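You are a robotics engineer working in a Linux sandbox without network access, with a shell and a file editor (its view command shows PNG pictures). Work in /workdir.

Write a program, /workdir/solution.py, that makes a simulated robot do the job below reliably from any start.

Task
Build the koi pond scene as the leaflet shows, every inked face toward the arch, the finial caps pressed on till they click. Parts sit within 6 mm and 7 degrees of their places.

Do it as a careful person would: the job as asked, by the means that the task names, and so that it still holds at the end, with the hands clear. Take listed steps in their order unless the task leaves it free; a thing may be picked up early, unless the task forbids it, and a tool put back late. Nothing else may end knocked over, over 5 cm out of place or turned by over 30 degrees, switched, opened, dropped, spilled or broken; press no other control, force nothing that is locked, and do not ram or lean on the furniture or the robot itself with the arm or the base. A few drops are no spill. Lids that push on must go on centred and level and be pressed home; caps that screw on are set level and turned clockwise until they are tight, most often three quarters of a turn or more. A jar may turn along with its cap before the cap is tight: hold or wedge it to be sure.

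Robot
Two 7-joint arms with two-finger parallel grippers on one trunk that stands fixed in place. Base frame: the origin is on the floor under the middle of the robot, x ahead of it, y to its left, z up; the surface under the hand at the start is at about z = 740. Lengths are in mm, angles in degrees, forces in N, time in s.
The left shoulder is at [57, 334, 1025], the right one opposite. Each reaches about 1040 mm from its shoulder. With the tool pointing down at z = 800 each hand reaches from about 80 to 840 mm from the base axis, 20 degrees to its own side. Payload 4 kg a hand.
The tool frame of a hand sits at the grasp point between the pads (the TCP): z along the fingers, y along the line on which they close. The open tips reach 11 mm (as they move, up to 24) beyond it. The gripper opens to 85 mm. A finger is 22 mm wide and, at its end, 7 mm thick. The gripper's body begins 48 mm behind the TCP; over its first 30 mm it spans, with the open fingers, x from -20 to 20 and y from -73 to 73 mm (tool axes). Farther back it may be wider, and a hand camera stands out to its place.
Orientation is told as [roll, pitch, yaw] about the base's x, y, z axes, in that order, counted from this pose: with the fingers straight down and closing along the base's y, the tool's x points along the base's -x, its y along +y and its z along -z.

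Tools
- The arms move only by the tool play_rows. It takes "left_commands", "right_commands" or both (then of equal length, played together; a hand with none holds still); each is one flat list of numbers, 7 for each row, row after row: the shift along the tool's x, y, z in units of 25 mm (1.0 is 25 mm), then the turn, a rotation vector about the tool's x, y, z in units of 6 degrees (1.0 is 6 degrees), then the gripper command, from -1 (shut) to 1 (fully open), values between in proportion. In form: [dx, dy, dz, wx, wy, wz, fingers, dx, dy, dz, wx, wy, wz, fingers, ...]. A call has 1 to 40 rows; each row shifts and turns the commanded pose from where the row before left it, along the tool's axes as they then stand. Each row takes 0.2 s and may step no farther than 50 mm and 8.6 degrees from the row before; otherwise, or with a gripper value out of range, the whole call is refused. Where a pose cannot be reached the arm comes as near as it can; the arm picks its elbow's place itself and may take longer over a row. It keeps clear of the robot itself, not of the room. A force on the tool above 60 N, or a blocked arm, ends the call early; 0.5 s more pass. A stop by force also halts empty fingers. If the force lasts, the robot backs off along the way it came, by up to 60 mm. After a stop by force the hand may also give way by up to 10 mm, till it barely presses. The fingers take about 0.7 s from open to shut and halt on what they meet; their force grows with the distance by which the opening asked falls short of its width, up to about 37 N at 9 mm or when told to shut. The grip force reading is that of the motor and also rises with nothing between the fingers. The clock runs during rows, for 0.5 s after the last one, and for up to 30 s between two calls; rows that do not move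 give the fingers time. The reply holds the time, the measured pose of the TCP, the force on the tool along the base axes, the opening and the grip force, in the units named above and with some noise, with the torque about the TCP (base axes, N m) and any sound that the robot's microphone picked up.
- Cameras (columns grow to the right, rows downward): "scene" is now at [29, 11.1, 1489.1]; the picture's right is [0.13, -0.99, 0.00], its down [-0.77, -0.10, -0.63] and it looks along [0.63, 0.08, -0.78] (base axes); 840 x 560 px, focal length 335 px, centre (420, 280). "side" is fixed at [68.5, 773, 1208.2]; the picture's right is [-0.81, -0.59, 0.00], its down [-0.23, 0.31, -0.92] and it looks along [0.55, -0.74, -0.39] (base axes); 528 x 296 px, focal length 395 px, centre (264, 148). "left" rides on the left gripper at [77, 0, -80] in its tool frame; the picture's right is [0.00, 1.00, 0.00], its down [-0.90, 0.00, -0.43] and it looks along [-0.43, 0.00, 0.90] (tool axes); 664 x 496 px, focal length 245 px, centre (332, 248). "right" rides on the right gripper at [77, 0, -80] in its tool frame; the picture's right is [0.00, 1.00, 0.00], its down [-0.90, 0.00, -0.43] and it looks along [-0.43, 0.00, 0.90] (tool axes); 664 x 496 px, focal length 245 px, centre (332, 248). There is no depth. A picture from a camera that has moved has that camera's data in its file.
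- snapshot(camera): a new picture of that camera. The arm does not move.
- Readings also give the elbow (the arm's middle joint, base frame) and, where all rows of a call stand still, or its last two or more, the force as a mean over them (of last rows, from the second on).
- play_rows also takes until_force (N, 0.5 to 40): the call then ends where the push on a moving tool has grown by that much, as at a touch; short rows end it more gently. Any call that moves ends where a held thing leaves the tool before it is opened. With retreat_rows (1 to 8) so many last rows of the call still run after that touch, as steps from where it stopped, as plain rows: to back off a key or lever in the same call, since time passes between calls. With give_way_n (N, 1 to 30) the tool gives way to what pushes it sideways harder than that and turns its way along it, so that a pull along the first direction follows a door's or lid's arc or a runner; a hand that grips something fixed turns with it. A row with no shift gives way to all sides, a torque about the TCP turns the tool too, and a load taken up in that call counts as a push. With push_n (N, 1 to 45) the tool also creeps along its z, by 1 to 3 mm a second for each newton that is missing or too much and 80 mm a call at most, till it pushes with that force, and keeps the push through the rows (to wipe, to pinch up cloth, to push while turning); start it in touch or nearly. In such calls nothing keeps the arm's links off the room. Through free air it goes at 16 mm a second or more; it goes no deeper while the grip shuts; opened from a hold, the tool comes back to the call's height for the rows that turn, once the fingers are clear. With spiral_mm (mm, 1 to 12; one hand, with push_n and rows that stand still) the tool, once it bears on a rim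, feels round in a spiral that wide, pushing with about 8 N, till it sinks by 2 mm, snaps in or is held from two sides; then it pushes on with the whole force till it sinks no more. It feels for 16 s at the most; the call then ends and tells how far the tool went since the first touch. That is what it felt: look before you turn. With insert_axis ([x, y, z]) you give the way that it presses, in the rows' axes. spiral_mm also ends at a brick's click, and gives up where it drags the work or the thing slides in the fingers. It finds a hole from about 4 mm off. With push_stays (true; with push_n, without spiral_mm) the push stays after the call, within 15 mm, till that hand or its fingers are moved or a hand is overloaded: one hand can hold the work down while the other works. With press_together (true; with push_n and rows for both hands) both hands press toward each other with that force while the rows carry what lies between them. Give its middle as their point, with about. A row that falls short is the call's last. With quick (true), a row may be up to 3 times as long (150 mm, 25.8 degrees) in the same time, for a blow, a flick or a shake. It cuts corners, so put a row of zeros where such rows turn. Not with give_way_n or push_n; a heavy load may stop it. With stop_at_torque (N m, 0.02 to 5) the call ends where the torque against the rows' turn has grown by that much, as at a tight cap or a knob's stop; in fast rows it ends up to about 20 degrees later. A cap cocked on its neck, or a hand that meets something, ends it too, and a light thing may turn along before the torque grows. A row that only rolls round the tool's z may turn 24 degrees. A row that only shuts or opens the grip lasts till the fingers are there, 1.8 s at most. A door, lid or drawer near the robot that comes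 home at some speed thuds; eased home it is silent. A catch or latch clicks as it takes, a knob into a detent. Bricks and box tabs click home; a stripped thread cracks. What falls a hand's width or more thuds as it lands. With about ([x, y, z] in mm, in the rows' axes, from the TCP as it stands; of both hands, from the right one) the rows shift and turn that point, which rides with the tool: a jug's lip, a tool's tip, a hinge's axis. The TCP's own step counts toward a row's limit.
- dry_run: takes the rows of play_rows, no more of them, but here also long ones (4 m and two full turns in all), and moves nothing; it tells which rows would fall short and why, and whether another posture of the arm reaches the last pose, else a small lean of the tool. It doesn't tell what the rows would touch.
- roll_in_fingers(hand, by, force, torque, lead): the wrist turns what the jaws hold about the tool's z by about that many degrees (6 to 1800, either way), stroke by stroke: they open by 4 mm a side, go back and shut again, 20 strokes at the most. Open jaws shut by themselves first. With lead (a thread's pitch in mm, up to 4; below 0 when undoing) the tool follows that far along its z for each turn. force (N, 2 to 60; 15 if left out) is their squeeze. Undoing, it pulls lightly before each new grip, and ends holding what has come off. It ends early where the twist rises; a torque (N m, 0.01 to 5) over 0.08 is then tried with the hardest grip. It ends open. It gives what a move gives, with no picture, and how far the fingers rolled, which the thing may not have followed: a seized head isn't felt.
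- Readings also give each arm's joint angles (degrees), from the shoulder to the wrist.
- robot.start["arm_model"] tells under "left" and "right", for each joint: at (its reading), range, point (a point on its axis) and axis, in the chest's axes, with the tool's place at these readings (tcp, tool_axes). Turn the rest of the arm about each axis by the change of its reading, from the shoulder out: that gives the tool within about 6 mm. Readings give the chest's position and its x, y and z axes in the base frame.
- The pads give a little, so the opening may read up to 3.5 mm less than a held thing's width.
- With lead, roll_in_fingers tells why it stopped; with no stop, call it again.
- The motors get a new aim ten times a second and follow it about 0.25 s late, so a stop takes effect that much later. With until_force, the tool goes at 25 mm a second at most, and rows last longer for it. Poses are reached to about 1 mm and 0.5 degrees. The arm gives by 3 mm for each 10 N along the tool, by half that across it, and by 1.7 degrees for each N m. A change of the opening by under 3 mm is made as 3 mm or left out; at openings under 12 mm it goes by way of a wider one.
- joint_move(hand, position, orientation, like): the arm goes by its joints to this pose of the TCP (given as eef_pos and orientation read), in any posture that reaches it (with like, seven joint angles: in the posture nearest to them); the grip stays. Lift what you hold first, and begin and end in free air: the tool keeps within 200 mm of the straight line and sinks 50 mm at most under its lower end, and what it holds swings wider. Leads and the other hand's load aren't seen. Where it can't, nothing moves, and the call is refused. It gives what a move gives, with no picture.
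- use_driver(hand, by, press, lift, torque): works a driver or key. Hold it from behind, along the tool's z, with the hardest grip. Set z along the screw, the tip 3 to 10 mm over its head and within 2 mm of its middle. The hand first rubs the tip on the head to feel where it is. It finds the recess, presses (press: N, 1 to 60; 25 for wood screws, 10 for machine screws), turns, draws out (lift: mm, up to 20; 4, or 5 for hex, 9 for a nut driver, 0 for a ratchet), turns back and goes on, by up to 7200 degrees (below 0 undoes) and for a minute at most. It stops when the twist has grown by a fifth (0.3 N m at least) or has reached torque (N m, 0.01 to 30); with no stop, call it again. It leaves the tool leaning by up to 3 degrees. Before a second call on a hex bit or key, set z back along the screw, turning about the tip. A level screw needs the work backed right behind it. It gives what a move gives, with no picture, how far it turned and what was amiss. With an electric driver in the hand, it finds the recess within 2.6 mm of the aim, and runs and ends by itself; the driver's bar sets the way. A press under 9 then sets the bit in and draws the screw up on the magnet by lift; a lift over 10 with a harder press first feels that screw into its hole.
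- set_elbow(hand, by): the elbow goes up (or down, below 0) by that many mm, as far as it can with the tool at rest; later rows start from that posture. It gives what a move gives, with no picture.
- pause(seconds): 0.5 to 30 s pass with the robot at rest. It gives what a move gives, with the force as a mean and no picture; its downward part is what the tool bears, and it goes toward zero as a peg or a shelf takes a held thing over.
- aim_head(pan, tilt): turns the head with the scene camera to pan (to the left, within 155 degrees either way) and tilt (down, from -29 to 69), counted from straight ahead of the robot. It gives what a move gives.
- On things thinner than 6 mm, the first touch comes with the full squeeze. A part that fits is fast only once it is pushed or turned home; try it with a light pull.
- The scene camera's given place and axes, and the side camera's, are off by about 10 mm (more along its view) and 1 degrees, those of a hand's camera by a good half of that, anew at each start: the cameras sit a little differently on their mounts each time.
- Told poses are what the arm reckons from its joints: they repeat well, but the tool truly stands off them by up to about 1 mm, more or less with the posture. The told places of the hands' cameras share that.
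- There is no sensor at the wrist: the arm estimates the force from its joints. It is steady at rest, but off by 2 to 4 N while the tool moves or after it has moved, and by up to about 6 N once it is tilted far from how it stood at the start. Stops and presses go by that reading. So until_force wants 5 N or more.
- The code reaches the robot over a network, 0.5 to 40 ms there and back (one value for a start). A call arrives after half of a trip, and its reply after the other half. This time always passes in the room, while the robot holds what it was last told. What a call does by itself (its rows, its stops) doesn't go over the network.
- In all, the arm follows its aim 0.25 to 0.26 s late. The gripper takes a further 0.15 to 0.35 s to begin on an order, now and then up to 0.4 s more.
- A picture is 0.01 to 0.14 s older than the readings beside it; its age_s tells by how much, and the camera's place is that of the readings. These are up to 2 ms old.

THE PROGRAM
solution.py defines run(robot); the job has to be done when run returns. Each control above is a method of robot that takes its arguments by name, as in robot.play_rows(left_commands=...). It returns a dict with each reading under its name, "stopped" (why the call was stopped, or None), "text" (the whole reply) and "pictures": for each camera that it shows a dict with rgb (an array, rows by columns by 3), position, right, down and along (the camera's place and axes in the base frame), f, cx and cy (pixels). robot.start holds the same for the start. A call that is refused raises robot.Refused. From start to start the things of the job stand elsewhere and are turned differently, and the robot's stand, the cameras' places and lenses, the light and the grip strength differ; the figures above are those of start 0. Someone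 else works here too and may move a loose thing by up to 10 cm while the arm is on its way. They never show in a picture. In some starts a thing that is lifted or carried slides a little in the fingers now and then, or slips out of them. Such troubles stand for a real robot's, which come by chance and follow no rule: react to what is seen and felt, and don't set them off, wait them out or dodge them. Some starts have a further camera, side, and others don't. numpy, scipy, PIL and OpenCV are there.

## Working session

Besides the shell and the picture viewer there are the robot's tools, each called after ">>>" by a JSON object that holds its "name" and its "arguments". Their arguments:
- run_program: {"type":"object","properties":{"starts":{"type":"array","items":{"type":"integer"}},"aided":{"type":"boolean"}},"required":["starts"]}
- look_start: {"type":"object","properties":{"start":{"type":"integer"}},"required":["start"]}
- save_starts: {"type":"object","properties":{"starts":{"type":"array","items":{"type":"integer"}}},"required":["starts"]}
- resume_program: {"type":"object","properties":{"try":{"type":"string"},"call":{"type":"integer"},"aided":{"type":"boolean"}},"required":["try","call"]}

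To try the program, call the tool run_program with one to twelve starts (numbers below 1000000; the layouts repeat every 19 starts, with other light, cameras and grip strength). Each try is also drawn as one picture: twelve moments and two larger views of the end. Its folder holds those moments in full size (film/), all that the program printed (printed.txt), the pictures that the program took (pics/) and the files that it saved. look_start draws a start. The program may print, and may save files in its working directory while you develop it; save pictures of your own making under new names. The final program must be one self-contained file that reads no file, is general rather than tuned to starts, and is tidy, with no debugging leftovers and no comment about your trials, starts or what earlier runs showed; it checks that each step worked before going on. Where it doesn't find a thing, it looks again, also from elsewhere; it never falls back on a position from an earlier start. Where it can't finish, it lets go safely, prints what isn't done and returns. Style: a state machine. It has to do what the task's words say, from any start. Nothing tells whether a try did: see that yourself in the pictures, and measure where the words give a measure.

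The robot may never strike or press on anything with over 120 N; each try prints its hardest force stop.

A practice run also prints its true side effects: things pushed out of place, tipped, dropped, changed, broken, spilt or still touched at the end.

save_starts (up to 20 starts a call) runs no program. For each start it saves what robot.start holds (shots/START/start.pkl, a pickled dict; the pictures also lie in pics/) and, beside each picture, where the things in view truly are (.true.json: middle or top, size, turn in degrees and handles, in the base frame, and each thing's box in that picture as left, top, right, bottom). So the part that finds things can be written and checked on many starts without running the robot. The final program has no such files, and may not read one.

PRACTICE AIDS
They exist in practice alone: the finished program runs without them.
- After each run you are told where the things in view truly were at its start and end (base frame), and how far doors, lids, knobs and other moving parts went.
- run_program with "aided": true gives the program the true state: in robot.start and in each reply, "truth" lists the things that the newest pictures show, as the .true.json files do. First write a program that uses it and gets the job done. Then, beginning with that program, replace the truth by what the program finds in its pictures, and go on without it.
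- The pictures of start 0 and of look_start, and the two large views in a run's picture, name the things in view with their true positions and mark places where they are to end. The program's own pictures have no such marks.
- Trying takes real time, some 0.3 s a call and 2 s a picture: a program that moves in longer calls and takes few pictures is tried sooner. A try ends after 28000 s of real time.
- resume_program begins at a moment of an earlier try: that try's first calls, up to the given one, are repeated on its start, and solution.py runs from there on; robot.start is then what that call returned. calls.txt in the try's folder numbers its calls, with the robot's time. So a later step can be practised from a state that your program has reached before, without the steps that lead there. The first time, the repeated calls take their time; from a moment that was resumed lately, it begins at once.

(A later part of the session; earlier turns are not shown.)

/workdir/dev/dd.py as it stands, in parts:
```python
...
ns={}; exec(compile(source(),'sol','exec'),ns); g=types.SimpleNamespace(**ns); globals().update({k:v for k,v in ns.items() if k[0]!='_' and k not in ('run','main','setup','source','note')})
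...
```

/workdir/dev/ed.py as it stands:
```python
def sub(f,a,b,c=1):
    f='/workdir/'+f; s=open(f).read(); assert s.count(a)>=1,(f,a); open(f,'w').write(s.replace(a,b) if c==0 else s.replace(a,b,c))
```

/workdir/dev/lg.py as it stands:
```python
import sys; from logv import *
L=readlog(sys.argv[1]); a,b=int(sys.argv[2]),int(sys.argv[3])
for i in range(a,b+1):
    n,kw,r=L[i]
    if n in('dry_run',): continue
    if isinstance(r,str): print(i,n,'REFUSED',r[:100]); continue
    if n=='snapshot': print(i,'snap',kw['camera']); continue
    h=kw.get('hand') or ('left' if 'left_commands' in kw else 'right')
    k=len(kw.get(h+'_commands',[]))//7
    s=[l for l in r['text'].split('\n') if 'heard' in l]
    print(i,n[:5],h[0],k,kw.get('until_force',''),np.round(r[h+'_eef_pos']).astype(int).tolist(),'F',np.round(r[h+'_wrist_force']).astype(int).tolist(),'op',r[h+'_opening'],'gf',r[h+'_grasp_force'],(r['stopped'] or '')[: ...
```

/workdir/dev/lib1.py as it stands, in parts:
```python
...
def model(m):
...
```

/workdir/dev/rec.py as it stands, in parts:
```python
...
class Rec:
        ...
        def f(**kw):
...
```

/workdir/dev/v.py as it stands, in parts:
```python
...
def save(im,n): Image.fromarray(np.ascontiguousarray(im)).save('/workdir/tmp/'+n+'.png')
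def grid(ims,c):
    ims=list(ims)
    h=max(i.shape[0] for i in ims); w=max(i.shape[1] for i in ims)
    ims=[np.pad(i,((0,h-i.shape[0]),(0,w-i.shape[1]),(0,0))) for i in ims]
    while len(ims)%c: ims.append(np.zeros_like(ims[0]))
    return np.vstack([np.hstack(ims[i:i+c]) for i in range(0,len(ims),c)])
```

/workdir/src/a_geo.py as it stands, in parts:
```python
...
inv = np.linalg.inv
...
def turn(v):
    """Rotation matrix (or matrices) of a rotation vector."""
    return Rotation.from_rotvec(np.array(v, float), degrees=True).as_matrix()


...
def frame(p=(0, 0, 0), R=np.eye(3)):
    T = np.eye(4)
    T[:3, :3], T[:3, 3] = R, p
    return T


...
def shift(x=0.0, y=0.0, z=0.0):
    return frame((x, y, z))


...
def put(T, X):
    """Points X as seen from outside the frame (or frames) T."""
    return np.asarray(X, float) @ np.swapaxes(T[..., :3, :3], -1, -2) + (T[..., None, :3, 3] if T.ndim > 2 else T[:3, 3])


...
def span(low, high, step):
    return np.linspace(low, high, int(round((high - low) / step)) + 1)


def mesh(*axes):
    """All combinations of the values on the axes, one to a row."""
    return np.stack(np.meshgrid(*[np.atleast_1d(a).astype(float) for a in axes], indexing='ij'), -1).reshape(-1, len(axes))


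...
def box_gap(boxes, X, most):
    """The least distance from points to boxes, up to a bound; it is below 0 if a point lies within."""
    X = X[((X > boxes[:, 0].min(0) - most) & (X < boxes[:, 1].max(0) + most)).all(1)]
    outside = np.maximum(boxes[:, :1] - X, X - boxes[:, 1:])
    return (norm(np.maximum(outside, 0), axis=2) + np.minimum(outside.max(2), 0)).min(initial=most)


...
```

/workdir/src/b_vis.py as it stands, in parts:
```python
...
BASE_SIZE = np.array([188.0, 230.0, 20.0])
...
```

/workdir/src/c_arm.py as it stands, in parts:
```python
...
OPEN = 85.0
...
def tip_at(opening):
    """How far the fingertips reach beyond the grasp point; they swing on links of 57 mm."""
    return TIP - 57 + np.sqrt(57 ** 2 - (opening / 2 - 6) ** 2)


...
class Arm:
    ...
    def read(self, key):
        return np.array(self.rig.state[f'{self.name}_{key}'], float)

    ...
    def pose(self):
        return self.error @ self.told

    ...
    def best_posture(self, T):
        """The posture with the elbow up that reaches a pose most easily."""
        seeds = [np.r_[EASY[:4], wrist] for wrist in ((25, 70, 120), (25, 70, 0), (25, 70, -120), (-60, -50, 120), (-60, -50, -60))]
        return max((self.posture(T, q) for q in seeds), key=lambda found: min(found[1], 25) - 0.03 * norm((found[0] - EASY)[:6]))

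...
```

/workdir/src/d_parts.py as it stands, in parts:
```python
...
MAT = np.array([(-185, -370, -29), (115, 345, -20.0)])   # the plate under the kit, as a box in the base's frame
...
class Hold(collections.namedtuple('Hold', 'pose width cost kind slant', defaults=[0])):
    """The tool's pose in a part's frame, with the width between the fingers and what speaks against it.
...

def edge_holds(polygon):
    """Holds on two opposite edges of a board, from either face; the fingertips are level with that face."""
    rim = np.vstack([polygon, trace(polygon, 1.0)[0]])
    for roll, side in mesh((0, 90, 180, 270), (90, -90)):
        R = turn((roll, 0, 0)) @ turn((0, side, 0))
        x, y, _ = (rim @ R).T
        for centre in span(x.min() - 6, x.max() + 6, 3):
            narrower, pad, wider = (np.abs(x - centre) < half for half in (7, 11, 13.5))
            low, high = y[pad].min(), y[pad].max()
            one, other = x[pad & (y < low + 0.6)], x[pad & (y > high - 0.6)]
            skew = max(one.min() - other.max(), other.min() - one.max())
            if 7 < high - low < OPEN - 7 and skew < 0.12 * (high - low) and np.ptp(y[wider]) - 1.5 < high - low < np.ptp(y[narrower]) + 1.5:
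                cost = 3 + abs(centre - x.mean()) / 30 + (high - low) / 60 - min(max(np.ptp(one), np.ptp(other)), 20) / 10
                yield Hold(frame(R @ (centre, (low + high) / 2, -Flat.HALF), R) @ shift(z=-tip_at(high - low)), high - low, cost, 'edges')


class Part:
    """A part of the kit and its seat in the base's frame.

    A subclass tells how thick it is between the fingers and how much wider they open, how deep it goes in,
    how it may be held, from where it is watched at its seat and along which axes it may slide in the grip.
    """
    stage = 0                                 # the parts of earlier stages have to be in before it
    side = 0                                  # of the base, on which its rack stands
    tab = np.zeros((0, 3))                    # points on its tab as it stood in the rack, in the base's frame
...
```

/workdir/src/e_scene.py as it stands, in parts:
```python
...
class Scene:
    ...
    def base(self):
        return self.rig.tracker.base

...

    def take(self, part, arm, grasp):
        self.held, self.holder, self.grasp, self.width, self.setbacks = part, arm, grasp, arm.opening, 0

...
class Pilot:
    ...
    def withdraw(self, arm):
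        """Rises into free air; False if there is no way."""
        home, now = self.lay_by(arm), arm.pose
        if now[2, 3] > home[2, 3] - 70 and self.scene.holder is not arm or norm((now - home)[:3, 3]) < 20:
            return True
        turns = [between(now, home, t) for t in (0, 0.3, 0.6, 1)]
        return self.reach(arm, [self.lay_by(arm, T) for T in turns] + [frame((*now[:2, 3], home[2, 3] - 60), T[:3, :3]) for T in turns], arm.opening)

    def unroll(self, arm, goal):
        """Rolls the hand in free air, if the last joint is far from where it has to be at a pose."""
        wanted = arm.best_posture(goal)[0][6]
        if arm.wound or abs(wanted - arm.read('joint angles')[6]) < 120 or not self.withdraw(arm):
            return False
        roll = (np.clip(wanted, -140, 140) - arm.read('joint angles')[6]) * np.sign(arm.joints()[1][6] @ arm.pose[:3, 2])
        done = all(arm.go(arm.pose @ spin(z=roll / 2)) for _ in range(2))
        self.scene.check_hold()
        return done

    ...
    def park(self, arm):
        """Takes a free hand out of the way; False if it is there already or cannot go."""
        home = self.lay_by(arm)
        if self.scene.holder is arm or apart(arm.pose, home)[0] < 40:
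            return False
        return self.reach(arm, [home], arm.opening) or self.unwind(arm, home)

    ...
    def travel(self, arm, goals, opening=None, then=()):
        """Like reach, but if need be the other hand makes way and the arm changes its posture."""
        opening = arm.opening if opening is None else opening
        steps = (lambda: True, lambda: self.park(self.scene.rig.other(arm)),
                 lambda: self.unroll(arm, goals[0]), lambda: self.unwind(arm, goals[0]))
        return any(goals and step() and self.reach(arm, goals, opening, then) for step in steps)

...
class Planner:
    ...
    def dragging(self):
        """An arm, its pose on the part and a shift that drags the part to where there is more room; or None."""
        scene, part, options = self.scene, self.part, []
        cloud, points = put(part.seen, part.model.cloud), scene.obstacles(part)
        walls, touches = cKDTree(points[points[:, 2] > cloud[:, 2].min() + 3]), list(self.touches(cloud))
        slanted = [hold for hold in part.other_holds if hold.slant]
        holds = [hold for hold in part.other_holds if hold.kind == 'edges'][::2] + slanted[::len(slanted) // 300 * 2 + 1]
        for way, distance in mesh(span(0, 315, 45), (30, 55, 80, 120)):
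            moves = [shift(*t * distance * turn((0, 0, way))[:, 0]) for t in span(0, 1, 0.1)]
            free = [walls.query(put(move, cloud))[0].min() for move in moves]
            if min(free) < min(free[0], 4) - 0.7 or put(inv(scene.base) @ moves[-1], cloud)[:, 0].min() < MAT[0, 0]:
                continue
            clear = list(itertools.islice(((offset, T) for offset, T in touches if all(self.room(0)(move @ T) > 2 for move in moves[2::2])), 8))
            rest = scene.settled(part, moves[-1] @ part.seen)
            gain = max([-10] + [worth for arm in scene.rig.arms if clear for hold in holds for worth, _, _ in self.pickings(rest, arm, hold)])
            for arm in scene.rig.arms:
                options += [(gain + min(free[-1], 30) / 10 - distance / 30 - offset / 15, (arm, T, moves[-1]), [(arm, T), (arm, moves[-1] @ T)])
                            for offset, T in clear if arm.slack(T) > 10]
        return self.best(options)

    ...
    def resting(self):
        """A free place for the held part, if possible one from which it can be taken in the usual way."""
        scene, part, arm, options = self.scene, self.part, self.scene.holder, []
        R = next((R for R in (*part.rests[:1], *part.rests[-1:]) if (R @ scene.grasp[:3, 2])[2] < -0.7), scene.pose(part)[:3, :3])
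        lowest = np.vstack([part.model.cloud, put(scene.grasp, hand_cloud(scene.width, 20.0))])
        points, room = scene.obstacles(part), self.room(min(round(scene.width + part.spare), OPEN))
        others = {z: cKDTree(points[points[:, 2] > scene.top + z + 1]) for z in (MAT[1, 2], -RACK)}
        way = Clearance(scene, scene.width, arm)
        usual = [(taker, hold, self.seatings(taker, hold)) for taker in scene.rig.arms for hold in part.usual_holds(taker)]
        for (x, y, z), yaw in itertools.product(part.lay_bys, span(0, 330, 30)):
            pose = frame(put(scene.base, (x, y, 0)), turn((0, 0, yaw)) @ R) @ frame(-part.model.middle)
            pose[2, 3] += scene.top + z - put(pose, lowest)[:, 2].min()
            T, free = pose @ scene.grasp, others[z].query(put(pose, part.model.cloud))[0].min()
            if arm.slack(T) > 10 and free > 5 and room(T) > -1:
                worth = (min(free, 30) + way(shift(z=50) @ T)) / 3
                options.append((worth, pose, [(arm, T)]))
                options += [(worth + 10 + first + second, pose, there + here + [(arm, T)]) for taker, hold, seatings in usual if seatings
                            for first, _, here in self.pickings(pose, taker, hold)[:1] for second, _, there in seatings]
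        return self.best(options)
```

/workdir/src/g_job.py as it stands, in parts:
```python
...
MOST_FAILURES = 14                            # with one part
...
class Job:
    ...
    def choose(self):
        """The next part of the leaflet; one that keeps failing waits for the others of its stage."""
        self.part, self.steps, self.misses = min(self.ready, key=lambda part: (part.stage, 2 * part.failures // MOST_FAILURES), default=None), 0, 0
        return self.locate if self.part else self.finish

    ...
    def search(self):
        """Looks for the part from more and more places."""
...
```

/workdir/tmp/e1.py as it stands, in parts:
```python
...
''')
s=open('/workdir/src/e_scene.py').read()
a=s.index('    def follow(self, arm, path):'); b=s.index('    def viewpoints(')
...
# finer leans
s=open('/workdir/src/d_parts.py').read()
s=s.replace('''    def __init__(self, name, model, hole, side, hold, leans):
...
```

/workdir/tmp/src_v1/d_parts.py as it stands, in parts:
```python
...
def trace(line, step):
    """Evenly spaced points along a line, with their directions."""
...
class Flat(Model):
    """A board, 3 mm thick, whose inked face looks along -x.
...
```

```bash
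cd /workdir/dev; awk '$1>=147 && $1<=170' ../runs/030_start7/notes.txt | grep -v "match" | cut -c1-260; python lg.py 030_start7 151 156 | cut -c1-600; cat > /tmp/e7.py <<'EOF'
from ed import sub
s=open('/workdir/src/d_parts.py').read()
a=s.index('def edge_holds'); b=s.index('class Part:')
new='''def edge_holds(polygon):
    """Holds on two opposite edges of a board, from either face; the fingertips are level with that face.

    The outline has to be widest well within the pads, since a board creeps out of them where it tapers.
    """
    rim = np.vstack([polygon, trace(polygon, 1.0)[0]])
    for roll, side in mesh(span(0, 350, 10), (90, -90)):
        R = turn((roll, 0, 0)) @ turn((0, side, 0))
        x, y, _ = (rim @ R).T
        for centre in span(x.min() - 4, x.max() + 4, 3):
            inner, outer = (np.abs(x - centre) < half for half in (8, 13))
            low, high = y[inner].min(), y[inner].max()
            one, other = x[inner & (y < low + 0.3)], x[inner & (y > high - 0.3)]
            skew = max(one.min() - other.max(), other.min() - one.max())
            if 7 < high - low < OPEN - 6 and skew < 0.05 * (high - low) and np.ptp(y[outer]) < high - low + 0.4:
                cost = 3 + abs(centre - x.mean()) / 30 + (high - low) / 60 - (np.ptp(one) + np.ptp(other)) / 16
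                yield Hold(frame(R @ (centre, (low + high) / 2, -Flat.HALF), R) @ shift(z=-tip_at(high - low)), high - low, cost, 'edges')


'''
open('/workdir/src/d_parts.py','w').write(s[:a]+new+s[b:])
EOF
PYTHONPATH=.:$PYTHONPATH python /tmp/e7.py; cat > t19.py <<'EOF'
from dd import *
K=ns['kit'](); ims=[]
for k in 0,3,4,6,7,9,10,12:
    p=K[k]; t0=time.time(); H=list(ns['edge_holds'](p.model.polygon)); s=3 if k in (0,4,7,10) else 1.9
    im=np.full((420,400,3),255,np.uint8); f=lambda X:np.int32(np.c_[200-X[:,1]*s,360-X[:,2]*s])
    cv2.polylines(im,[f(p.model.polygon)],True,(0,0,0),1); G={}
    for h in H:
        T=h.pose@shift(z=ns['tip_at'](h.width))
        if T[0,2]<0: continue
        c=(int(np.clip((h.cost-1)*70,0,255)),int(np.clip(255-(h.cost-1)*70,0,200)),0)
        for sg in -1,1: cv2.polylines(im,[f(put(T,[(-11,sg*h.width/2,0),(11,sg*h.width/2,0)]))],False,c,1)
        cv2.polylines(im,[f(put(T,[(0,-h.width/2,0),(0,h.width/2,0)]))],False,c,1)
        G.setdefault(round(h.width),[]).append(h.cost)
    print(p.name,len(H),'%.1fs'%(time.time()-t0),{w:(len(c),round(min(c),1)) for w,c in sorted(G.items())}); ims.append(im)
save(grid(ims,4),'a')
EOF
python t19.py
```

```text
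 147  186.6     play_rows right {'until_force': 6} stopped in row 10 (right hand): the force on the tool changed by as much as was asked; the [] F [-1.6, -0.6, 4.9] op 51.3 z 769.6 q [ 14  77 -22  23  23  83 163]
 149  188.8     grip right 0 34.3 28.8
 150  190.7 CONSIDER left reed [  -6.93 -187.69    5.79   -4.77   90.56    2.49] real 158
 150  190.7   about None
 150  190.7 PRESENT left reed  real 158
 154  202.0     play_rows right {} stopped in row 7 (right hand): the arm was blocked (upper arm on something outside); the c [] F [-1.4, 0.8, 3.8] op 34.3 z 939.6 q [ -23  122 -135   92   78   66  176]
 155  203.3 RECOVER left reed the left reed cannot be held out  real 171
 155  203.3 REORIENT left reed  real 171
 158  207.7     set_elbow right {'by': 400} None [] F [-2.4, -1.0, 3.5] op 34.3 z 1027.7 q [ -54  103 -126   94   50   76  175]
 162  211.7   look left #28 286 300 [613.22   3.97 768.67   0.64] err [0.43 1.25 0.2 ] q [ 14  47 -51  61  37  84 123]
 162  211.7   FOLLOW False [613.22   3.97 768.67   0.64]
 162  211.7 CONSIDER left reed  real 179
 162  211.7   about None
 162  211.7 PRESENT left reed  real 179
 167  221.0     set_elbow right {'by': 400} None [] F [-1.5, 0.0, 2.7] op 34.3 z 998.0 q [ -28  110 -122   91   64   55  175]
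 170  221.0     no route left [-16.12  95.5  284.86] slack 58
152 play_ r 4  [736, -121, 822] F [2, 0, 2] op 34.3 gf 28.5 
153 play_ r 5  [737, -16, 867] F [0, 0, 1] op 34.3 gf 28.4 
154 play_ r 7  [577, -21, 940] F [-1, 1, 4] op 34.3 gf 28.6 stopped in row 7 (right hand): the arm was blocked (upper arm on somet
155 play_ r 4  [604, -19, 926] F [-2, 0, 3] op 34.3 gf 29.2 
left reed 20 0.0s {16: (4, np.float64(5.0)), 35: (6, np.float64(4.0))}
blue wave 40 0.1s {70: (20, np.float64(5.8))}
orange koi 108 0.1s {10: (6, np.float64(1.7)), 16: (4, np.float64(4.6)), 20: (16, np.float64(4.0)), 37: (10, np.float64(4.4)), 57: (8, np.float64(4.2)), 59: (10, np.float64(4.4))}
teal wave 178 0.1s {52: (12, np.float64(5.5)), 53: (7, np.float64(5.5)), 62: (4, np.float64(5.6)), 63: (8, np.float64(5.9)), 66: (42, np.float64(3.5)), 78: (16, np.float64(5.1))}
yellow koi 152 0.0s {16: (4, np.float64(4.3)), 20: (16, np.float64(3.7)), 37: (10, np.float64(4.2)), 57: (10, np.float64(4.0)), 59: (10, np.float64(4.2)), 67: (10, np.float64(4.5)), 77: (4, np.float64(4.0)), 78: (12, np.float64(3.3))}
green wave 204 0.1s {36: (13, np.float64(5.3)), 37: (7, np.float64(5.3)), 46: (12, np.float64(5.6)), 50: (54, np.float64(2.9)), 58: (16, np.float64(5.0))}
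left lily 232 0.0s {16: (4, np.float64(3.9)), 20: (16, np.float64(3.3)), 22: (8, np.float64(3.9)), 27: (6, np.float64(4.0)), 28: (22, np.float64(3.8)), 36: (8, np.float64(3.5)), 37: (4, np.float64(4.2)), 44: (10, np.float64(3.9)), 53: (2, np.float64(4.4)), 58: (24, np.float64(3.1)), 59: (12, np.float64(3.2))}
pebbles 116 0.1s {22: (4, np.float64(5.0)), 36: (4, np.float64(3.0)), 38: (46, np.float64(2.4)), 43: (4, np.float64(5.1))}
```

View /workdir/tmp/a.png

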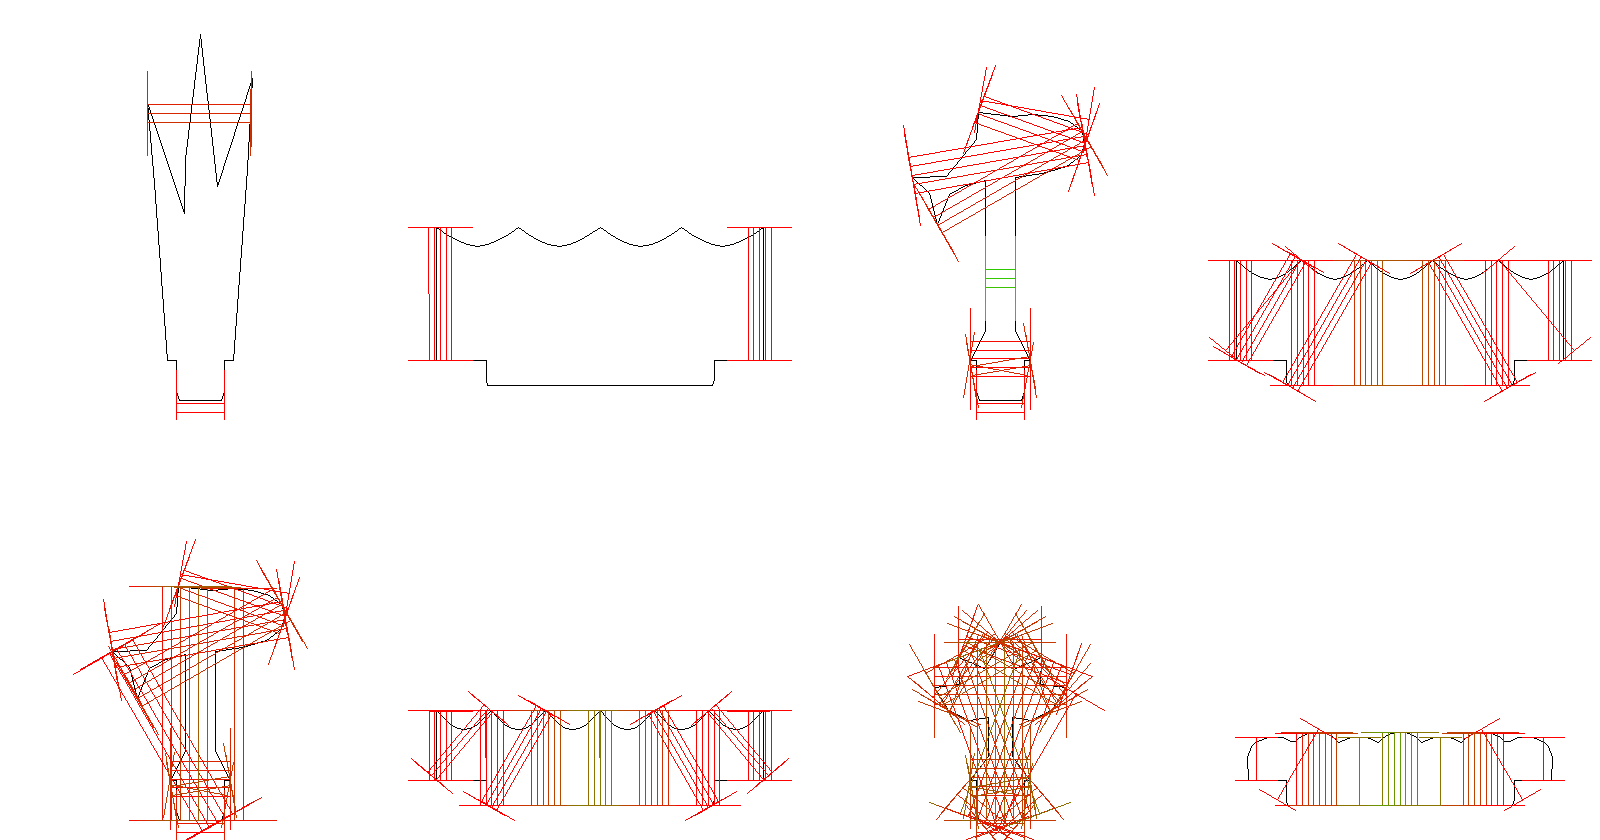

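```bash
cd /workdir/dev; cat > t20.py <<'EOF'
import glob,re
for f in sorted(glob.glob('/workdir/runs/0[23]*/notes.txt')):
    L=open(f).read().split('\n'); name=''
    for i,l in enumerate(L):
        w=l.split()
        if len(w)>3 and w[2]=='PLAN': name=' '.join(w[3:5]).replace(' real','')
        if ' plan ' in l and ' edges ' in l:
            m=re.search(r'w ([\d.]+) off (\S+) tips \[([^]]*)\]',l); out=''; t0=None
            for k in L[i+1:]:
                u=k.split()
                if len(u)<3: continue
                if u[2]=='grip' and u[4]=='0' and t0 is None: out+='op %s '%u[5]; t0=float(u[1])
                elif 'gauge slide' in k and 'slide' not in out: out+='slide %s '%re.search(r'slide \[([^]]*)\]',k).group(1).split()
                elif u[2]=='grip' and u[4]=='0': out+='HANDED after %.0f'%(float(u[1])-t0); break
                elif u[2]=='RECOVER' and ('slipped' in k or 'missed' in k or 'met' in k or 'reach' in k): out+=re.search(r'slipped|missed|met|reach',k).group(0).upper()+(' after %.0f'%(float(u[1])-t0) if t0 else ''); break
                elif u[2]=='PLAN': out+='replan'; break
            print(f.split('/')[3][:3],name.ljust(12),m.group(1),m.group(2),[round(float(x)) for x in m.group(3).split()[1:]],out.replace("'",''))
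EOF
python t20.py
```

```text
020 left lily    16.0 0 [0, -14] op 16.0 slide [-2.88, 0.35, 0.43, -0.41, -9.94, 2.65] HANDED after 61
024 red koi      77.2 0 [13, 25] op 77.5 slide [-3.4, -0.35, -1.21, 0.64, -0.15, 0.66] HANDED after 51
026 blue wave    77.2 0 [-23, 25] op 76.1 slide [-5.52, -0.72, -0.72, 0.55, 2.23, 0.38] HANDED after 52
026 teal wave    66.0 0 [-8, 20] op 66.0 slide [-3.34, -0.14, -0.82, 0.37, 1.38, 0.22] HANDED after 59
026 left lily    44.0 0 [0, 25] MET
026 left lily    44.0 0 [0, 25] MET
026 pebbles      38.5 0 [3, 6] op 37.9 slide [4.81, -0.05, 0.1, -0.61, -0.57, 179.61] HANDED after 58
026 left lily    8.1 0 [-28, 27] op 0.0 MISSED after 3
026 left lily    8.1 0 [-28, 27] op 0.0 MISSED after 3
026 left lily    20.0 0 [0, 4] op 22.1 slide [-1.27, 0.8, 1.36, -2.45, 6.73, -6.4] HANDED after 31
028 left reed    33.7 0 [0, 70] op 0.0 MISSED after 3
028 left reed    33.3 0 [0, 67] op 32.1 slide [-1.83, 0.53, 9.43, 0.47, -0.53, -2.7] HANDED after 37
028 green wave   36.5 0 [-77, 18] op 36.8 slide [6.37, -1.33, 1.94, 0.5, 2.72, 0.21] HANDED after 45
029 yellow koi   14.6 0 [32, 36] op 0.0 MISSED after 3
029 yellow koi   77.2 0 [-16, 25] op 77.6 slide [-5.54, -1.55, 0.74, -0.15, 1.05, 0.15] HANDED after 48
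029 green wave   36.5 0 [77, 18] op 0.0 MISSED after 3
029 green wave   36.5 0 [77, 18] op 0.0 MISSED after 3
029 left lily    8.1 0 [-28, 27] op 0.0 MISSED after 3
029 left lily    44.0 0 [0, 28] MET
029 left lily    44.0 0 [0, 40] MET
029 left lily    8.1 0 [-28, 27] op 0.0 MISSED after 3
029 left lily    44.0 0 [0, 25] MET
029 left lily    44.0 0 [0, 25] MET
030 left reed    34.1 6.5 [0, 73] op 34.3 slide [-2.28, -5.5, -2.31, -3.01, -0.45, 3.07] HANDED after 62
030 white koi    27.4 0 [-9, 41] op 26.5 slide [0.74, -5.17, 1.49, -6.05, 0.77, 0.13] SLIPPED after 37
030 white koi    27.4 0 [-9, 41] op 0.0 MISSED after 3
030 white koi    27.4 0 [-9, 41] op 26.9 slide [-0.9, -6.57, 1.18, -6.87, -0.15, -0.13] SLIPPED after 38
030 red koi      27.4 0 [-9, 23] op 0.0 MISSED after 3
030 red koi      27.4 0 [-9, 23] op 26.9 SLIPPED after 13
030 green wave   50.0 0 [-50, 12] op 50.3 slide [2.88, 0.36, -0.06, -1.91, -0.53, 179.87] HANDED after 63
030 left lily    44.0 0 [0, 25] op 44.5 slide [-4.07, 0.51, -12.13, 1.74, 2.08, 1.35] HANDED after 42
030 right lily   59.3 0 [1, 16] op 52.7 SLIPPED after 2
030 right lily   44.0 0 [0, 25] op 44.5 slide [1.69, 0.67, 0.51, 1.24, 6.35, 0.59] HANDED after 44
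```

```bash
cd /workdir/dev; cat > /tmp/e8.py <<'EOF'
from ed import sub
sub('src/d_parts.py', '''            skew = max(one.min() - other.max(), other.min() - one.max())
            if 7 < high - low < OPEN - 6 and skew < 0.05 * (high - low) and np.ptp(y[outer]) < high - low + 0.4:
                cost = 3 + abs(centre - x.mean()) / 30 + (high - low) / 60 - (np.ptp(one) + np.ptp(other)) / 16
''', '''            skew = max(one.min() - other.max(), other.min() - one.max())
            taper = max(y[outer].max() - high, low - y[outer].min())
            if 7 < high - low < OPEN - 6 and skew < 0.05 * (high - low) and taper < 0.45:
                cost = 3 + abs(centre - x.mean()) / 30 + (high - low) / 60 + 4 * taper - (np.ptp(one) + np.ptp(other)) / 16
''')
sub('src/e_scene.py', '''            free = [walls.query(put(move, cloud))[0].min() for move in moves]
            if min(free) < min(free[0], 4) - 0.7 or put(inv(scene.base) @ moves[-1], cloud)[:, 0].min() < MAT[0, 0]:
                continue
''', '''            free = [min(walls.query(put(move, cloud))[0].min(), box_gap(steps, put(inv(scene.base) @ move, cloud), 30)) for move in moves]
            if min(free) < min(free[0], 4) - 0.7 or put(inv(scene.base) @ moves[-1], cloud)[:, 0].min() < MAT[0, 0]:
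                continue
''')
sub('src/e_scene.py', '''        slanted = [hold for hold in part.other_holds if hold.slant]
''', '''        steps = scene.boards + [(0, 0, -50), (0, 0, 50 if cloud[:, 2].max() < scene.top - 5 else -50)]
        slanted = [hold for hold in part.other_holds if hold.slant]
''')
sub('src/e_scene.py', '''worth = (min(free, 30) + way(shift(z=50) @ T)) / 3''', '''worth = (min(free, 45) + way(shift(z=50) @ T)) / 3''')
sub('src/g_job.py', '''        """The next part of the leaflet; one that keeps failing waits for the others of its stage."""
        self.part, self.steps, self.misses = min(self.ready, key=lambda part: (part.stage, 2 * part.failures // MOST_FAILURES), default=None), 0, 0
''', '''        """The next part of the leaflet; one that keeps failing waits for the others of its stage, unless it lies in their way."""
        def rank(part):
            return part.stage, 2 * part.failures >= MOST_FAILURES and not self.scene.on_base(part)
        self.part, self.steps, self.misses = min(self.ready, key=rank, default=None), 0, 0
''')
sub('src/e_scene.py', '''    def take(self, part, arm, grasp):''', '''    def on_base(self, part):
        """Whether a loose part is thought to lie on the base."""
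        return part.near is not None and not part.haunts and (np.abs(put(inv(self.base), part.near)) < BASE_SIZE / 2)[:2].all()

    def take(self, part, arm, grasp):''')
sub('src/e_scene.py', '''    def unroll(self, arm, goal):
        """Rolls the hand in free air, if the last joint is far from where it has to be at a pose."""
        wanted = arm.best_posture(goal)[0][6]
        if arm.wound or abs(wanted - arm.read('joint angles')[6]) < 120 or not self.withdraw(arm):
''', '''    def unroll(self, arm, goal, least=120, most=180):
        """Rolls the hand in free air, if the last joint is far from an angle, of the most given, that it needs at a pose."""
        wanted = arm.best_posture(goal)[0][6]
        if arm.wound or abs(wanted) > most or abs(wanted - arm.read('joint angles')[6]) < least or not self.withdraw(arm):
''')
sub('src/e_scene.py', '''        steps = (lambda: True, lambda: self.park(self.scene.rig.other(arm)),
''', '''        if goals:
            self.unroll(arm, goals[0], 200, 150)
        steps = (lambda: True, lambda: self.park(self.scene.rig.other(arm)),
''')
EOF
PYTHONPATH=.:$PYTHONPATH python /tmp/e8.py; python t19.py; export OMP_NUM_THREADS=1 OPENBLAS_NUM_THREADS=1; ls ../runs/030_start7/seek* | tr '\n' ' '; (timeout 560 python fake.py 0,12 > /tmp/a1 2>&1 &  timeout 560 python fake.py 9,7 > /tmp/a2 2>&1; wait); cat /tmp/a1; cat /tmp/a2; grep -c unrolled ../tmp/f{0,12,9,7}_0/notes.txt
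```

```text
left reed 136 0.1s {16: (4, np.float64(5.0)), 22: (2, np.float64(6.5)), 23: (4, np.float64(6.1)), 24: (4, np.float64(5.9)), 25: (6, np.float64(5.6)), 26: (4, np.float64(5.4)), 27: (4, np.float64(5.3)), 28: (4, np.float64(5.1)), 29: (6, np.float64(4.8)), 30: (4, np.float64(4.7)), 31: (4, np.float64(4.7)), 32: (4, np.float64(5.0)), 33: (6, np.float64(5.1)), 34: (4, np.float64(5.0)), 35: (6, np.float64(4.5)), 36: (2, np.float64(6.6))}
blue wave 40 0.1s {70: (20, np.float64(5.8))}
orange koi 116 0.1s {10: (6, np.float64(1.7)), 16: (4, np.float64(4.6)), 20: (16, np.float64(4.0)), 37: (10, np.float64(4.4)), 57: (12, np.float64(4.2)), 59: (10, np.float64(4.4))}
teal wave 182 0.1s {52: (12, np.float64(5.8)), 53: (7, np.float64(5.5)), 62: (4, np.float64(6.6)), 63: (8, np.float64(5.9)), 66: (42, np.float64(3.5)), 78: (18, np.float64(5.1))}
yellow koi 156 0.1s {16: (4, np.float64(4.3)), 20: (16, np.float64(3.7)), 37: (10, np.float64(4.2)), 57: (12, np.float64(4.0)), 59: (10, np.float64(4.2)), 67: (10, np.float64(4.5)), 77: (4, np.float64(4.3)), 78: (12, np.float64(3.3))}
green wave 208 0.1s {36: (13, np.float64(5.6)), 37: (7, np.float64(5.3)), 46: (12, np.float64(5.6)), 50: (54, np.float64(2.9)), 58: (18, np.float64(5.0))}
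left lily 232 0.1s {16: (4, np.float64(3.9)), 20: (16, np.float64(3.3)), 22: (8, np.float64(5.0)), 27: (6, np.float64(4.2)), 28: (22, np.float64(3.8)), 36: (8, np.float64(3.5)), 37: (4, np.float64(4.2)), 44: (10, np.float64(3.9)), 53: (2, np.float64(4.4)), 58: (24, np.float64(3.1)), 59: (12, np.float64(3.2))}
pebbles 116 0.1s {22: (4, np.float64(5.3)), 36: (4, np.float64(3.0)), 38: (46, np.float64(2.4)), 43: (4, np.float64(5.1))}
../runs/030_start7/seek1032_23.pkl ../runs/030_start7/seek1040_24.pkl ../runs/030_start7/seek109_7.pkl ../runs/030_start7/seek1106_25.pkl ../runs/030_start7/seek1152_26.pkl ../runs/030_start7/seek1164_27.pkl ../runs/030_start7/seek1401_28.pkl ../runs/030_start7/seek140_8.pkl ../runs/030_start7/seek1630_29.pkl ../runs/030_start7/seek1675_30.pkl ../runs/030_start7/seek1744_31.pkl ../runs/030_start7/seek1800_32.pkl ../runs/030_start7/seek1837_33.pkl ../runs/030_start7/seek192_9.pkl ../runs/030_start7/seek298_10.pkl ../runs/030_start7/seek298_11.pkl ../runs/030_start7/seek316_12.pkl ../runs/030_start7/seek316_13.pkl ../runs/030_start7/seek352_14.pkl ../runs/030_start7/seek517_15.pkl ../runs/030_start7/seek555_16.pkl ../runs/030_start7/seek591_17.pkl ../runs/030_start7/seek626_18.pkl ../runs/030_start7/seek664_19.pkl ../runs/030_start7/seek904_20.pkl ../runs/030_start7/seek968_21.pkl ../runs/030_start7/seek998_22.pkl 0 0 t 2 real 0 swings 0 noroute 0 | CRASH | <lambda>() takes 4 positional arguments but 6 were given. | The scene is not built. |  ['left reed', 'right reed', 'sky', 'blue wave', 'orange koi', 'white koi', 'teal wave', 'yellow koi', 'red koi', 'green wave', 'left lily', 'right lily', 'pebbles', 'left post', 'right post', 'beam', 'left cap', 'right cap']
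12 0 t 2 real 0 swings 0 noroute 0 | CRASH | <lambda>() takes 4 positional arguments but 6 were given. | The scene is not built. |  ['left reed', 'right reed', 'sky', 'blue wave', 'orange koi', 'white koi', 'teal wave', 'yellow koi', 'red koi', 'green wave', 'left lily', 'right lily', 'pebbles', 'left post', 'right post', 'beam', 'left cap', 'right cap']
9 0 t 10 real 0 swings 0 noroute 0 | CRASH | <lambda>() takes 4 positional arguments but 6 were given. | The scene is not built. |  ['left reed', 'right reed', 'sky', 'blue wave', 'orange koi', 'white koi', 'teal wave', 'yellow koi', 'red koi', 'green wave', 'left lily', 'right lily', 'pebbles', 'left post', 'right post', 'beam', 'left cap', 'right cap']
7 0 t 2 real 0 swings 0 noroute 0 | CRASH | <lambda>() takes 4 positional arguments but 6 were given. | The scene is not built. |  ['left reed', 'right reed', 'sky', 'blue wave', 'orange koi', 'white koi', 'teal wave', 'yellow koi', 'red koi', 'green wave', 'left lily', 'right lily', 'pebbles', 'left post', 'right post', 'beam', 'left cap', 'right cap']
../tmp/f0_0/notes.txt:0
../tmp/f12_0/notes.txt:0
../tmp/f9_0/notes.txt:0
../tmp/f7_0/notes.txt:0
```

```bash
cd /workdir; ls; ls dev src; wc -l src/*.py; cat dev/rec.py
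```

```text
dev
pics
runs
shots
solution.py
src
start0
tmp
dev:
c1.py
c2.py
c3.py
c4.py
c5.py
cal1.py
cal2.py
cal3.py
cal4.py
cal5.py
dd.py
dq.py
dr.py
e1.py
e2.py
e3.py
e4.py
e5.py
e6.py
e7.py
ed.py
el.py
el2.py
ev.py
ev2.py
ev3.py
ev4.py
fake.py
fc.py
fd.py
g.py
gp.py
gp2.py
h1.py
h2.py
h3.py
h4.py
h5.py
h6.py
h7.py
h8.py
h9.py
j1.py
j2.py
j3.py
j5.py
j6.py
j7.py
j8.py
j9.py
lf.py
lf2.py
lf3.py
lg.py
lib0.py
lib1.py
logv.py
mk.py
mv.py
n.sh
nl.py
ov.py
rb.py
rb2.py
rb3.py
rec.py
rows.py
rr.py
rv.py
sk.py
sl.py
sv.py
t1.py
t10.py
t11.py
t12.py
t13.py
t14.py
t15.py
t16.py
t17.py
t18.py
t19.py
t2.py
t20.py
t3.py
t4.py
t5.py
t6.py
t7.py
t8.py
t9.py
v.py

src:
a_geo.py
b_vis.py
c_arm.py
d_models.py
d_parts.py
e_scene.py
f_eyes.py
g_job.py
   110 src/a_geo.py
   262 src/b_vis.py
   217 src/c_arm.py
   356 src/d_models.py
   314 src/d_parts.py
   535 src/e_scene.py
   203 src/f_eyes.py
   476 src/g_job.py
  2473 total


# ---- development recorder
import pickle as _pk, time as _tm, sys as _sys, traceback as _tb
np.set_printoptions(precision=2, suppress=True, linewidth=200)
class Rec:
    def __init__(s, robot):
        s.r = robot; s.start = robot.start; s.Refused = robot.Refused; s.f = open('log.pkl', 'wb'); s.n = 0; s.t = 0; s.c = 0
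        _pk.dump(('start', {}, {k: v for k, v in robot.start.items() if k != 'pictures'}), s.f)
    def __getattr__(s, name):
        def f(**kw):
            s.c += 1
            try: r = getattr(s.r, name)(**kw)
            except s.r.Refused as e:
                _pk.dump((name, kw, str(e)), s.f); raise
            s.t = r.get('time_s', s.t); q = dict(r)
            if name == 'snapshot':
                s.n += 1
                q['pictures'] = {c: {**p, 'rgb': cv2.imencode('.png', np.asarray(p['rgb']))[1]} for c, p in r['pictures'].items()}
            _pk.dump((name, kw, q), s.f); s.f.flush()
            return r
        return f
_LOG = [None]; _J = [None]; _MATCHES = []; _T0 = _tm.time()
def note(*a):
    r = _J[0].rig.robot
    print('%4d %6.1f' % (r.c, r.t), *a, file=_LOG[0]); _LOG[0].flush()
def rel(T):
    D = inv(_J[0].scene.base) @ T; return np.r_[D[:3, 3], turn_of(D)]
def _hook(cls, name, after=None, before=None):
    f = getattr(cls, name)
    def g(self, *a, **k):
        if before: before(self, *a, **k)
        r = f(self, *a, **k)
        if after: after(self, r, *a, **k)
        return r
    g.__name__ = name; setattr(cls, name, g)
def _m(self, r, views, *a, **k):
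    J = _J[0]; n = ([p.name for p in J.scene.parts if self in (p.model, p.shown)] + ['leaflet'])[0].split('left ')[-1]
    _MATCHES.append((J.rig.robot.n, self, views, r[0], r[1], a[-1], n)); note('    match', n, len(views), '%.2f' % r[1], rel(r[0]))
    if len(_MATCHES) > 3 and not _KEEP: del _MATCHES[0]
_KEEP = False
def _look(self, r):
    t = self.rig.tracker; r.n = self.rig.robot.n
    if _SEEKS: _pk.dump(({k: v for k, v in vars(r).items() if k != 'rgb'}, t.base), open('views.pkl', 'ab'))
    note('  look', self.name, '#%d' % r.n, t.support, t.expected, t.x[38:], 'err', put(self.error, self.told[:3, 3]) - self.told[:3, 3], 'q', self.read('joint angles').round().astype(int))
def _call(self, r, tool, **k):
    t = r['text']; snd = [l for l in t.split('\n') if 'sound' in l.lower() or 'heard' in l.lower() or 'click' in l.lower() or 'thud' in l.lower()]
    h = k.get('hand') or ('left' if 'left_commands' in k else 'right')
    if r['stopped'] or snd or tool in ('joint_move', 'set_elbow') or 'push_n' in k or 'until_force' in k:
        note('   ', tool, h, {a: b for a, b in k.items() if 'commands' not in a and a not in ('position', 'orientation', 'like', 'hand')}, str(r['stopped'])[:90], snd, 'F', r[h + '_wrist_force'], 'op', r[h + '_opening'], 'z', r[h + '_eef_pos'][2], 'q', np.round(r[h + '_joint angles']).astype(int))
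def _grip(self, r, w):
    if w < 80: note('    grip', self.name, w, self.opening, self.read('grasp_force'))
def _state(n):
    def b(self, *a):
        x = ''
        if self.scene.held is not None and self.about is not None:
            D = inv(self.seat) @ self.scene.pose(self.part); x = np.r_[D[:3, 3], turn_of(D)]
        if n == 'recover' and not isinstance(a[0], Trouble): _tb.print_exception(a[0], file=_LOG[0]); print('CRASH')
        note(n.upper(), self.part.name if self.part else '', *a, x, 'real %d' % (_tm.time() - _T0))
    _hook(Job, n, before=b)
def _plan(self, r):
    if r == self.pick: note('  plan', self.arm.name, self.hold.kind, self.hold.slant or '', 'w %.1f' % self.hold.width, 'off', self.offset, 'tips', put(self.hold.pose, (0, 0, TIP)), 'z', (self.part.seen @ self.hold.pose)[:3, 2], 'part', rel(self.part.seen))
def _cons(self, r): note('  about', self.about)
def _gauge(self, r, *a, **k):
    J = _J[0]; D = inv(self.scene.grasp @ inv(J.hold.pose)); E = inv(self.scene.base @ J.part.seat) @ self.scene.pose(J.part)
    note('  gauge slide', np.r_[D[:3, 3], turn_of(D)], 'at', np.r_[E[:3, 3], turn_of(E)])
def _route(self, r, arm, goal, *a, **k):
    if r is None: note('    no route', arm.name, rel(goal)[:3] if arm.rig.tracker.placed else '', 'slack %.0f' % arm.slack(goal))
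def _seek(self, r, views, *a, **k):
    r = r[0]; J = _J[0]; n = [p.name for p in J.scene.parts if self in (p.model, p.shown)][0].split('left ')[-1]
    _MATCHES.append((J.rig.robot.n, self, views, r[0], r[1], a[-2], n)); note('    seek', n, len(views), '%.2f' % r[1], rel(r[0]), 'low %.1f' % (put(r[0], self.cloud)[:, 2].min() - J.scene.top + 20), 'real %d' % (_tm.time() - _T0))
    if not _KEEP: _pk.dump(dict(views=[dict(vars(v)) for v in views], args=a[:4], part=n, found=r, **_snap(J)), open('seek%d_%d.pkl' % (J.rig.robot.c, len(_MATCHES)), 'wb')) if _SEEKS and len(views) > 1 else None
_SEEKS = True
_hook(Model, 'match', _m); _hook(Model, 'seek', lambda self, *a: isinstance(self, Finial) or _seek(self, *a)); _hook(Finial, 'seek', _seek); _hook(Arm, 'look', _look); _hook(Rig, 'call', _call); _hook(Arm, 'grip', _grip); _hook(Job, 'plan', _plan); _hook(Job, 'consider', _cons); _hook(Scout, 'gauge', _gauge); _hook(Scout, 'gauge_afresh', _gauge); _hook(Pilot, 'route', _route); _hook(Planner, 'dragging', lambda self, r: r and note('  plan drag', r[0].name, rel(r[1] @ shift(z=TIP))[:3], r[1][:3, 2], r[2][:2, 3])); _hook(Scout, 'follow_base', lambda self, r: note('  FOLLOW', r, self.rig.tracker.x[38:])); _hook(Pilot, 'unroll', lambda self, r, arm, goal: r and note('    unrolled', arm.name))
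for _n in 'find_base survey search locate plan pick consider carry align insert release feel recover finish check press press_home present set_down hand_over give_up inspect reorient drag make_way'.split():
    if hasattr(Job, _n): _state(_n)
_PF = 'seen near strayed seated failures tab'.split()
def _snap(self):
    r = self.rig.robot; t = self.tracker; P = self.scene.parts
    return dict(tr={k: v for k, v in vars(t).items() if k != 'hidden'}, parts=[{**{k: getattr(p, k) for k in _PF}, 'plain': p.shown is p.model} for p in P], racks=self.scene.racks, leaflet=self.scene.leaflet,
             arms=[(a.aim, a.width) for a in self.rig.arms], start={k: v for k, v in r.start.items() if k != 'pictures'}, state={k: v for k, v in self.rig.state.items() if k != 'pictures'},
             index=P.index(self.part) if self.part else None, arm=self.arm and self.arm.name, hold=self.hold and tuple(self.hold), offset=self.offset, about=self.about, held=self.scene.held is not None, sgrasp=self.scene.grasp, swidth=self.scene.width)
def _ckpt(self):
    _pk.dump(_snap(self), open('ck%d.pkl' % self.rig.robot.c, 'wb'))
for _n in 'choose carry align feel consider plan hand_over'.split():
    if hasattr(Job, _n): _hook(Job, _n, before=_ckpt)
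RESUME = None
def _load(job, d):
    vars(job.tracker).update(d['tr']); old = any(isinstance(v, tuple) for v in d['racks'].values()); job.scene.racks = {k: v[1] if old else v for k, v in d['racks'].items()}; job.scene.leaflet = d.get('leaflet', job.scene.leaflet)
    for p, f in zip(job.scene.parts, d['parts']):
        vars(p).update({k: f[k] for k in _PF if k in f})
        if f['plain']: p.shown = p.model
        if old: p.tab = put(inv(job.scene.base), p.tab)
    for a, (aim, w) in zip(job.rig.arms, d['arms']): a.aim, a.width = aim, w
    job.part = None if d['index'] is None else job.scene.parts[d['index']]; job.arm = d['arm'] and getattr(job.rig, d['arm']); job.hold, job.offset, job.about = d['hold'] and Hold(*d['hold']), d['offset'], d['about']
    if d['held']: job.scene.held, job.scene.holder, job.scene.grasp, job.scene.width = job.part, job.arm, d['sgrasp'], d['swidth']
    return job
def _restore(robot):
    import glob
    d = _pk.load(open(glob.glob('/workdir/runs/%s/ck%d.pkl' % RESUME)[0], 'rb'))
    r = Rec(robot); r.start = {**d['start'], **d['state']}; r.c = RESUME[1]; r.f.seek(0); r.f.truncate(); _pk.dump(('start', {}, r.start), r.f)
    return _load(Job(r), d)
def go_on(job, state):
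    job.find_base = getattr(job, state); job.run()
def setup(job): pass
def run(robot):
    _LOG[0] = open('notes.txt', 'w'); job = _J[0] = _restore(robot) if RESUME else Job(Rec(robot)); setup(job)
    try: main(job)
    except Exception: _tb.print_exc(file=_LOG[0]); _LOG[0].flush(); print(_tb.format_exc()[-600:])
def main(job): job.run()
```

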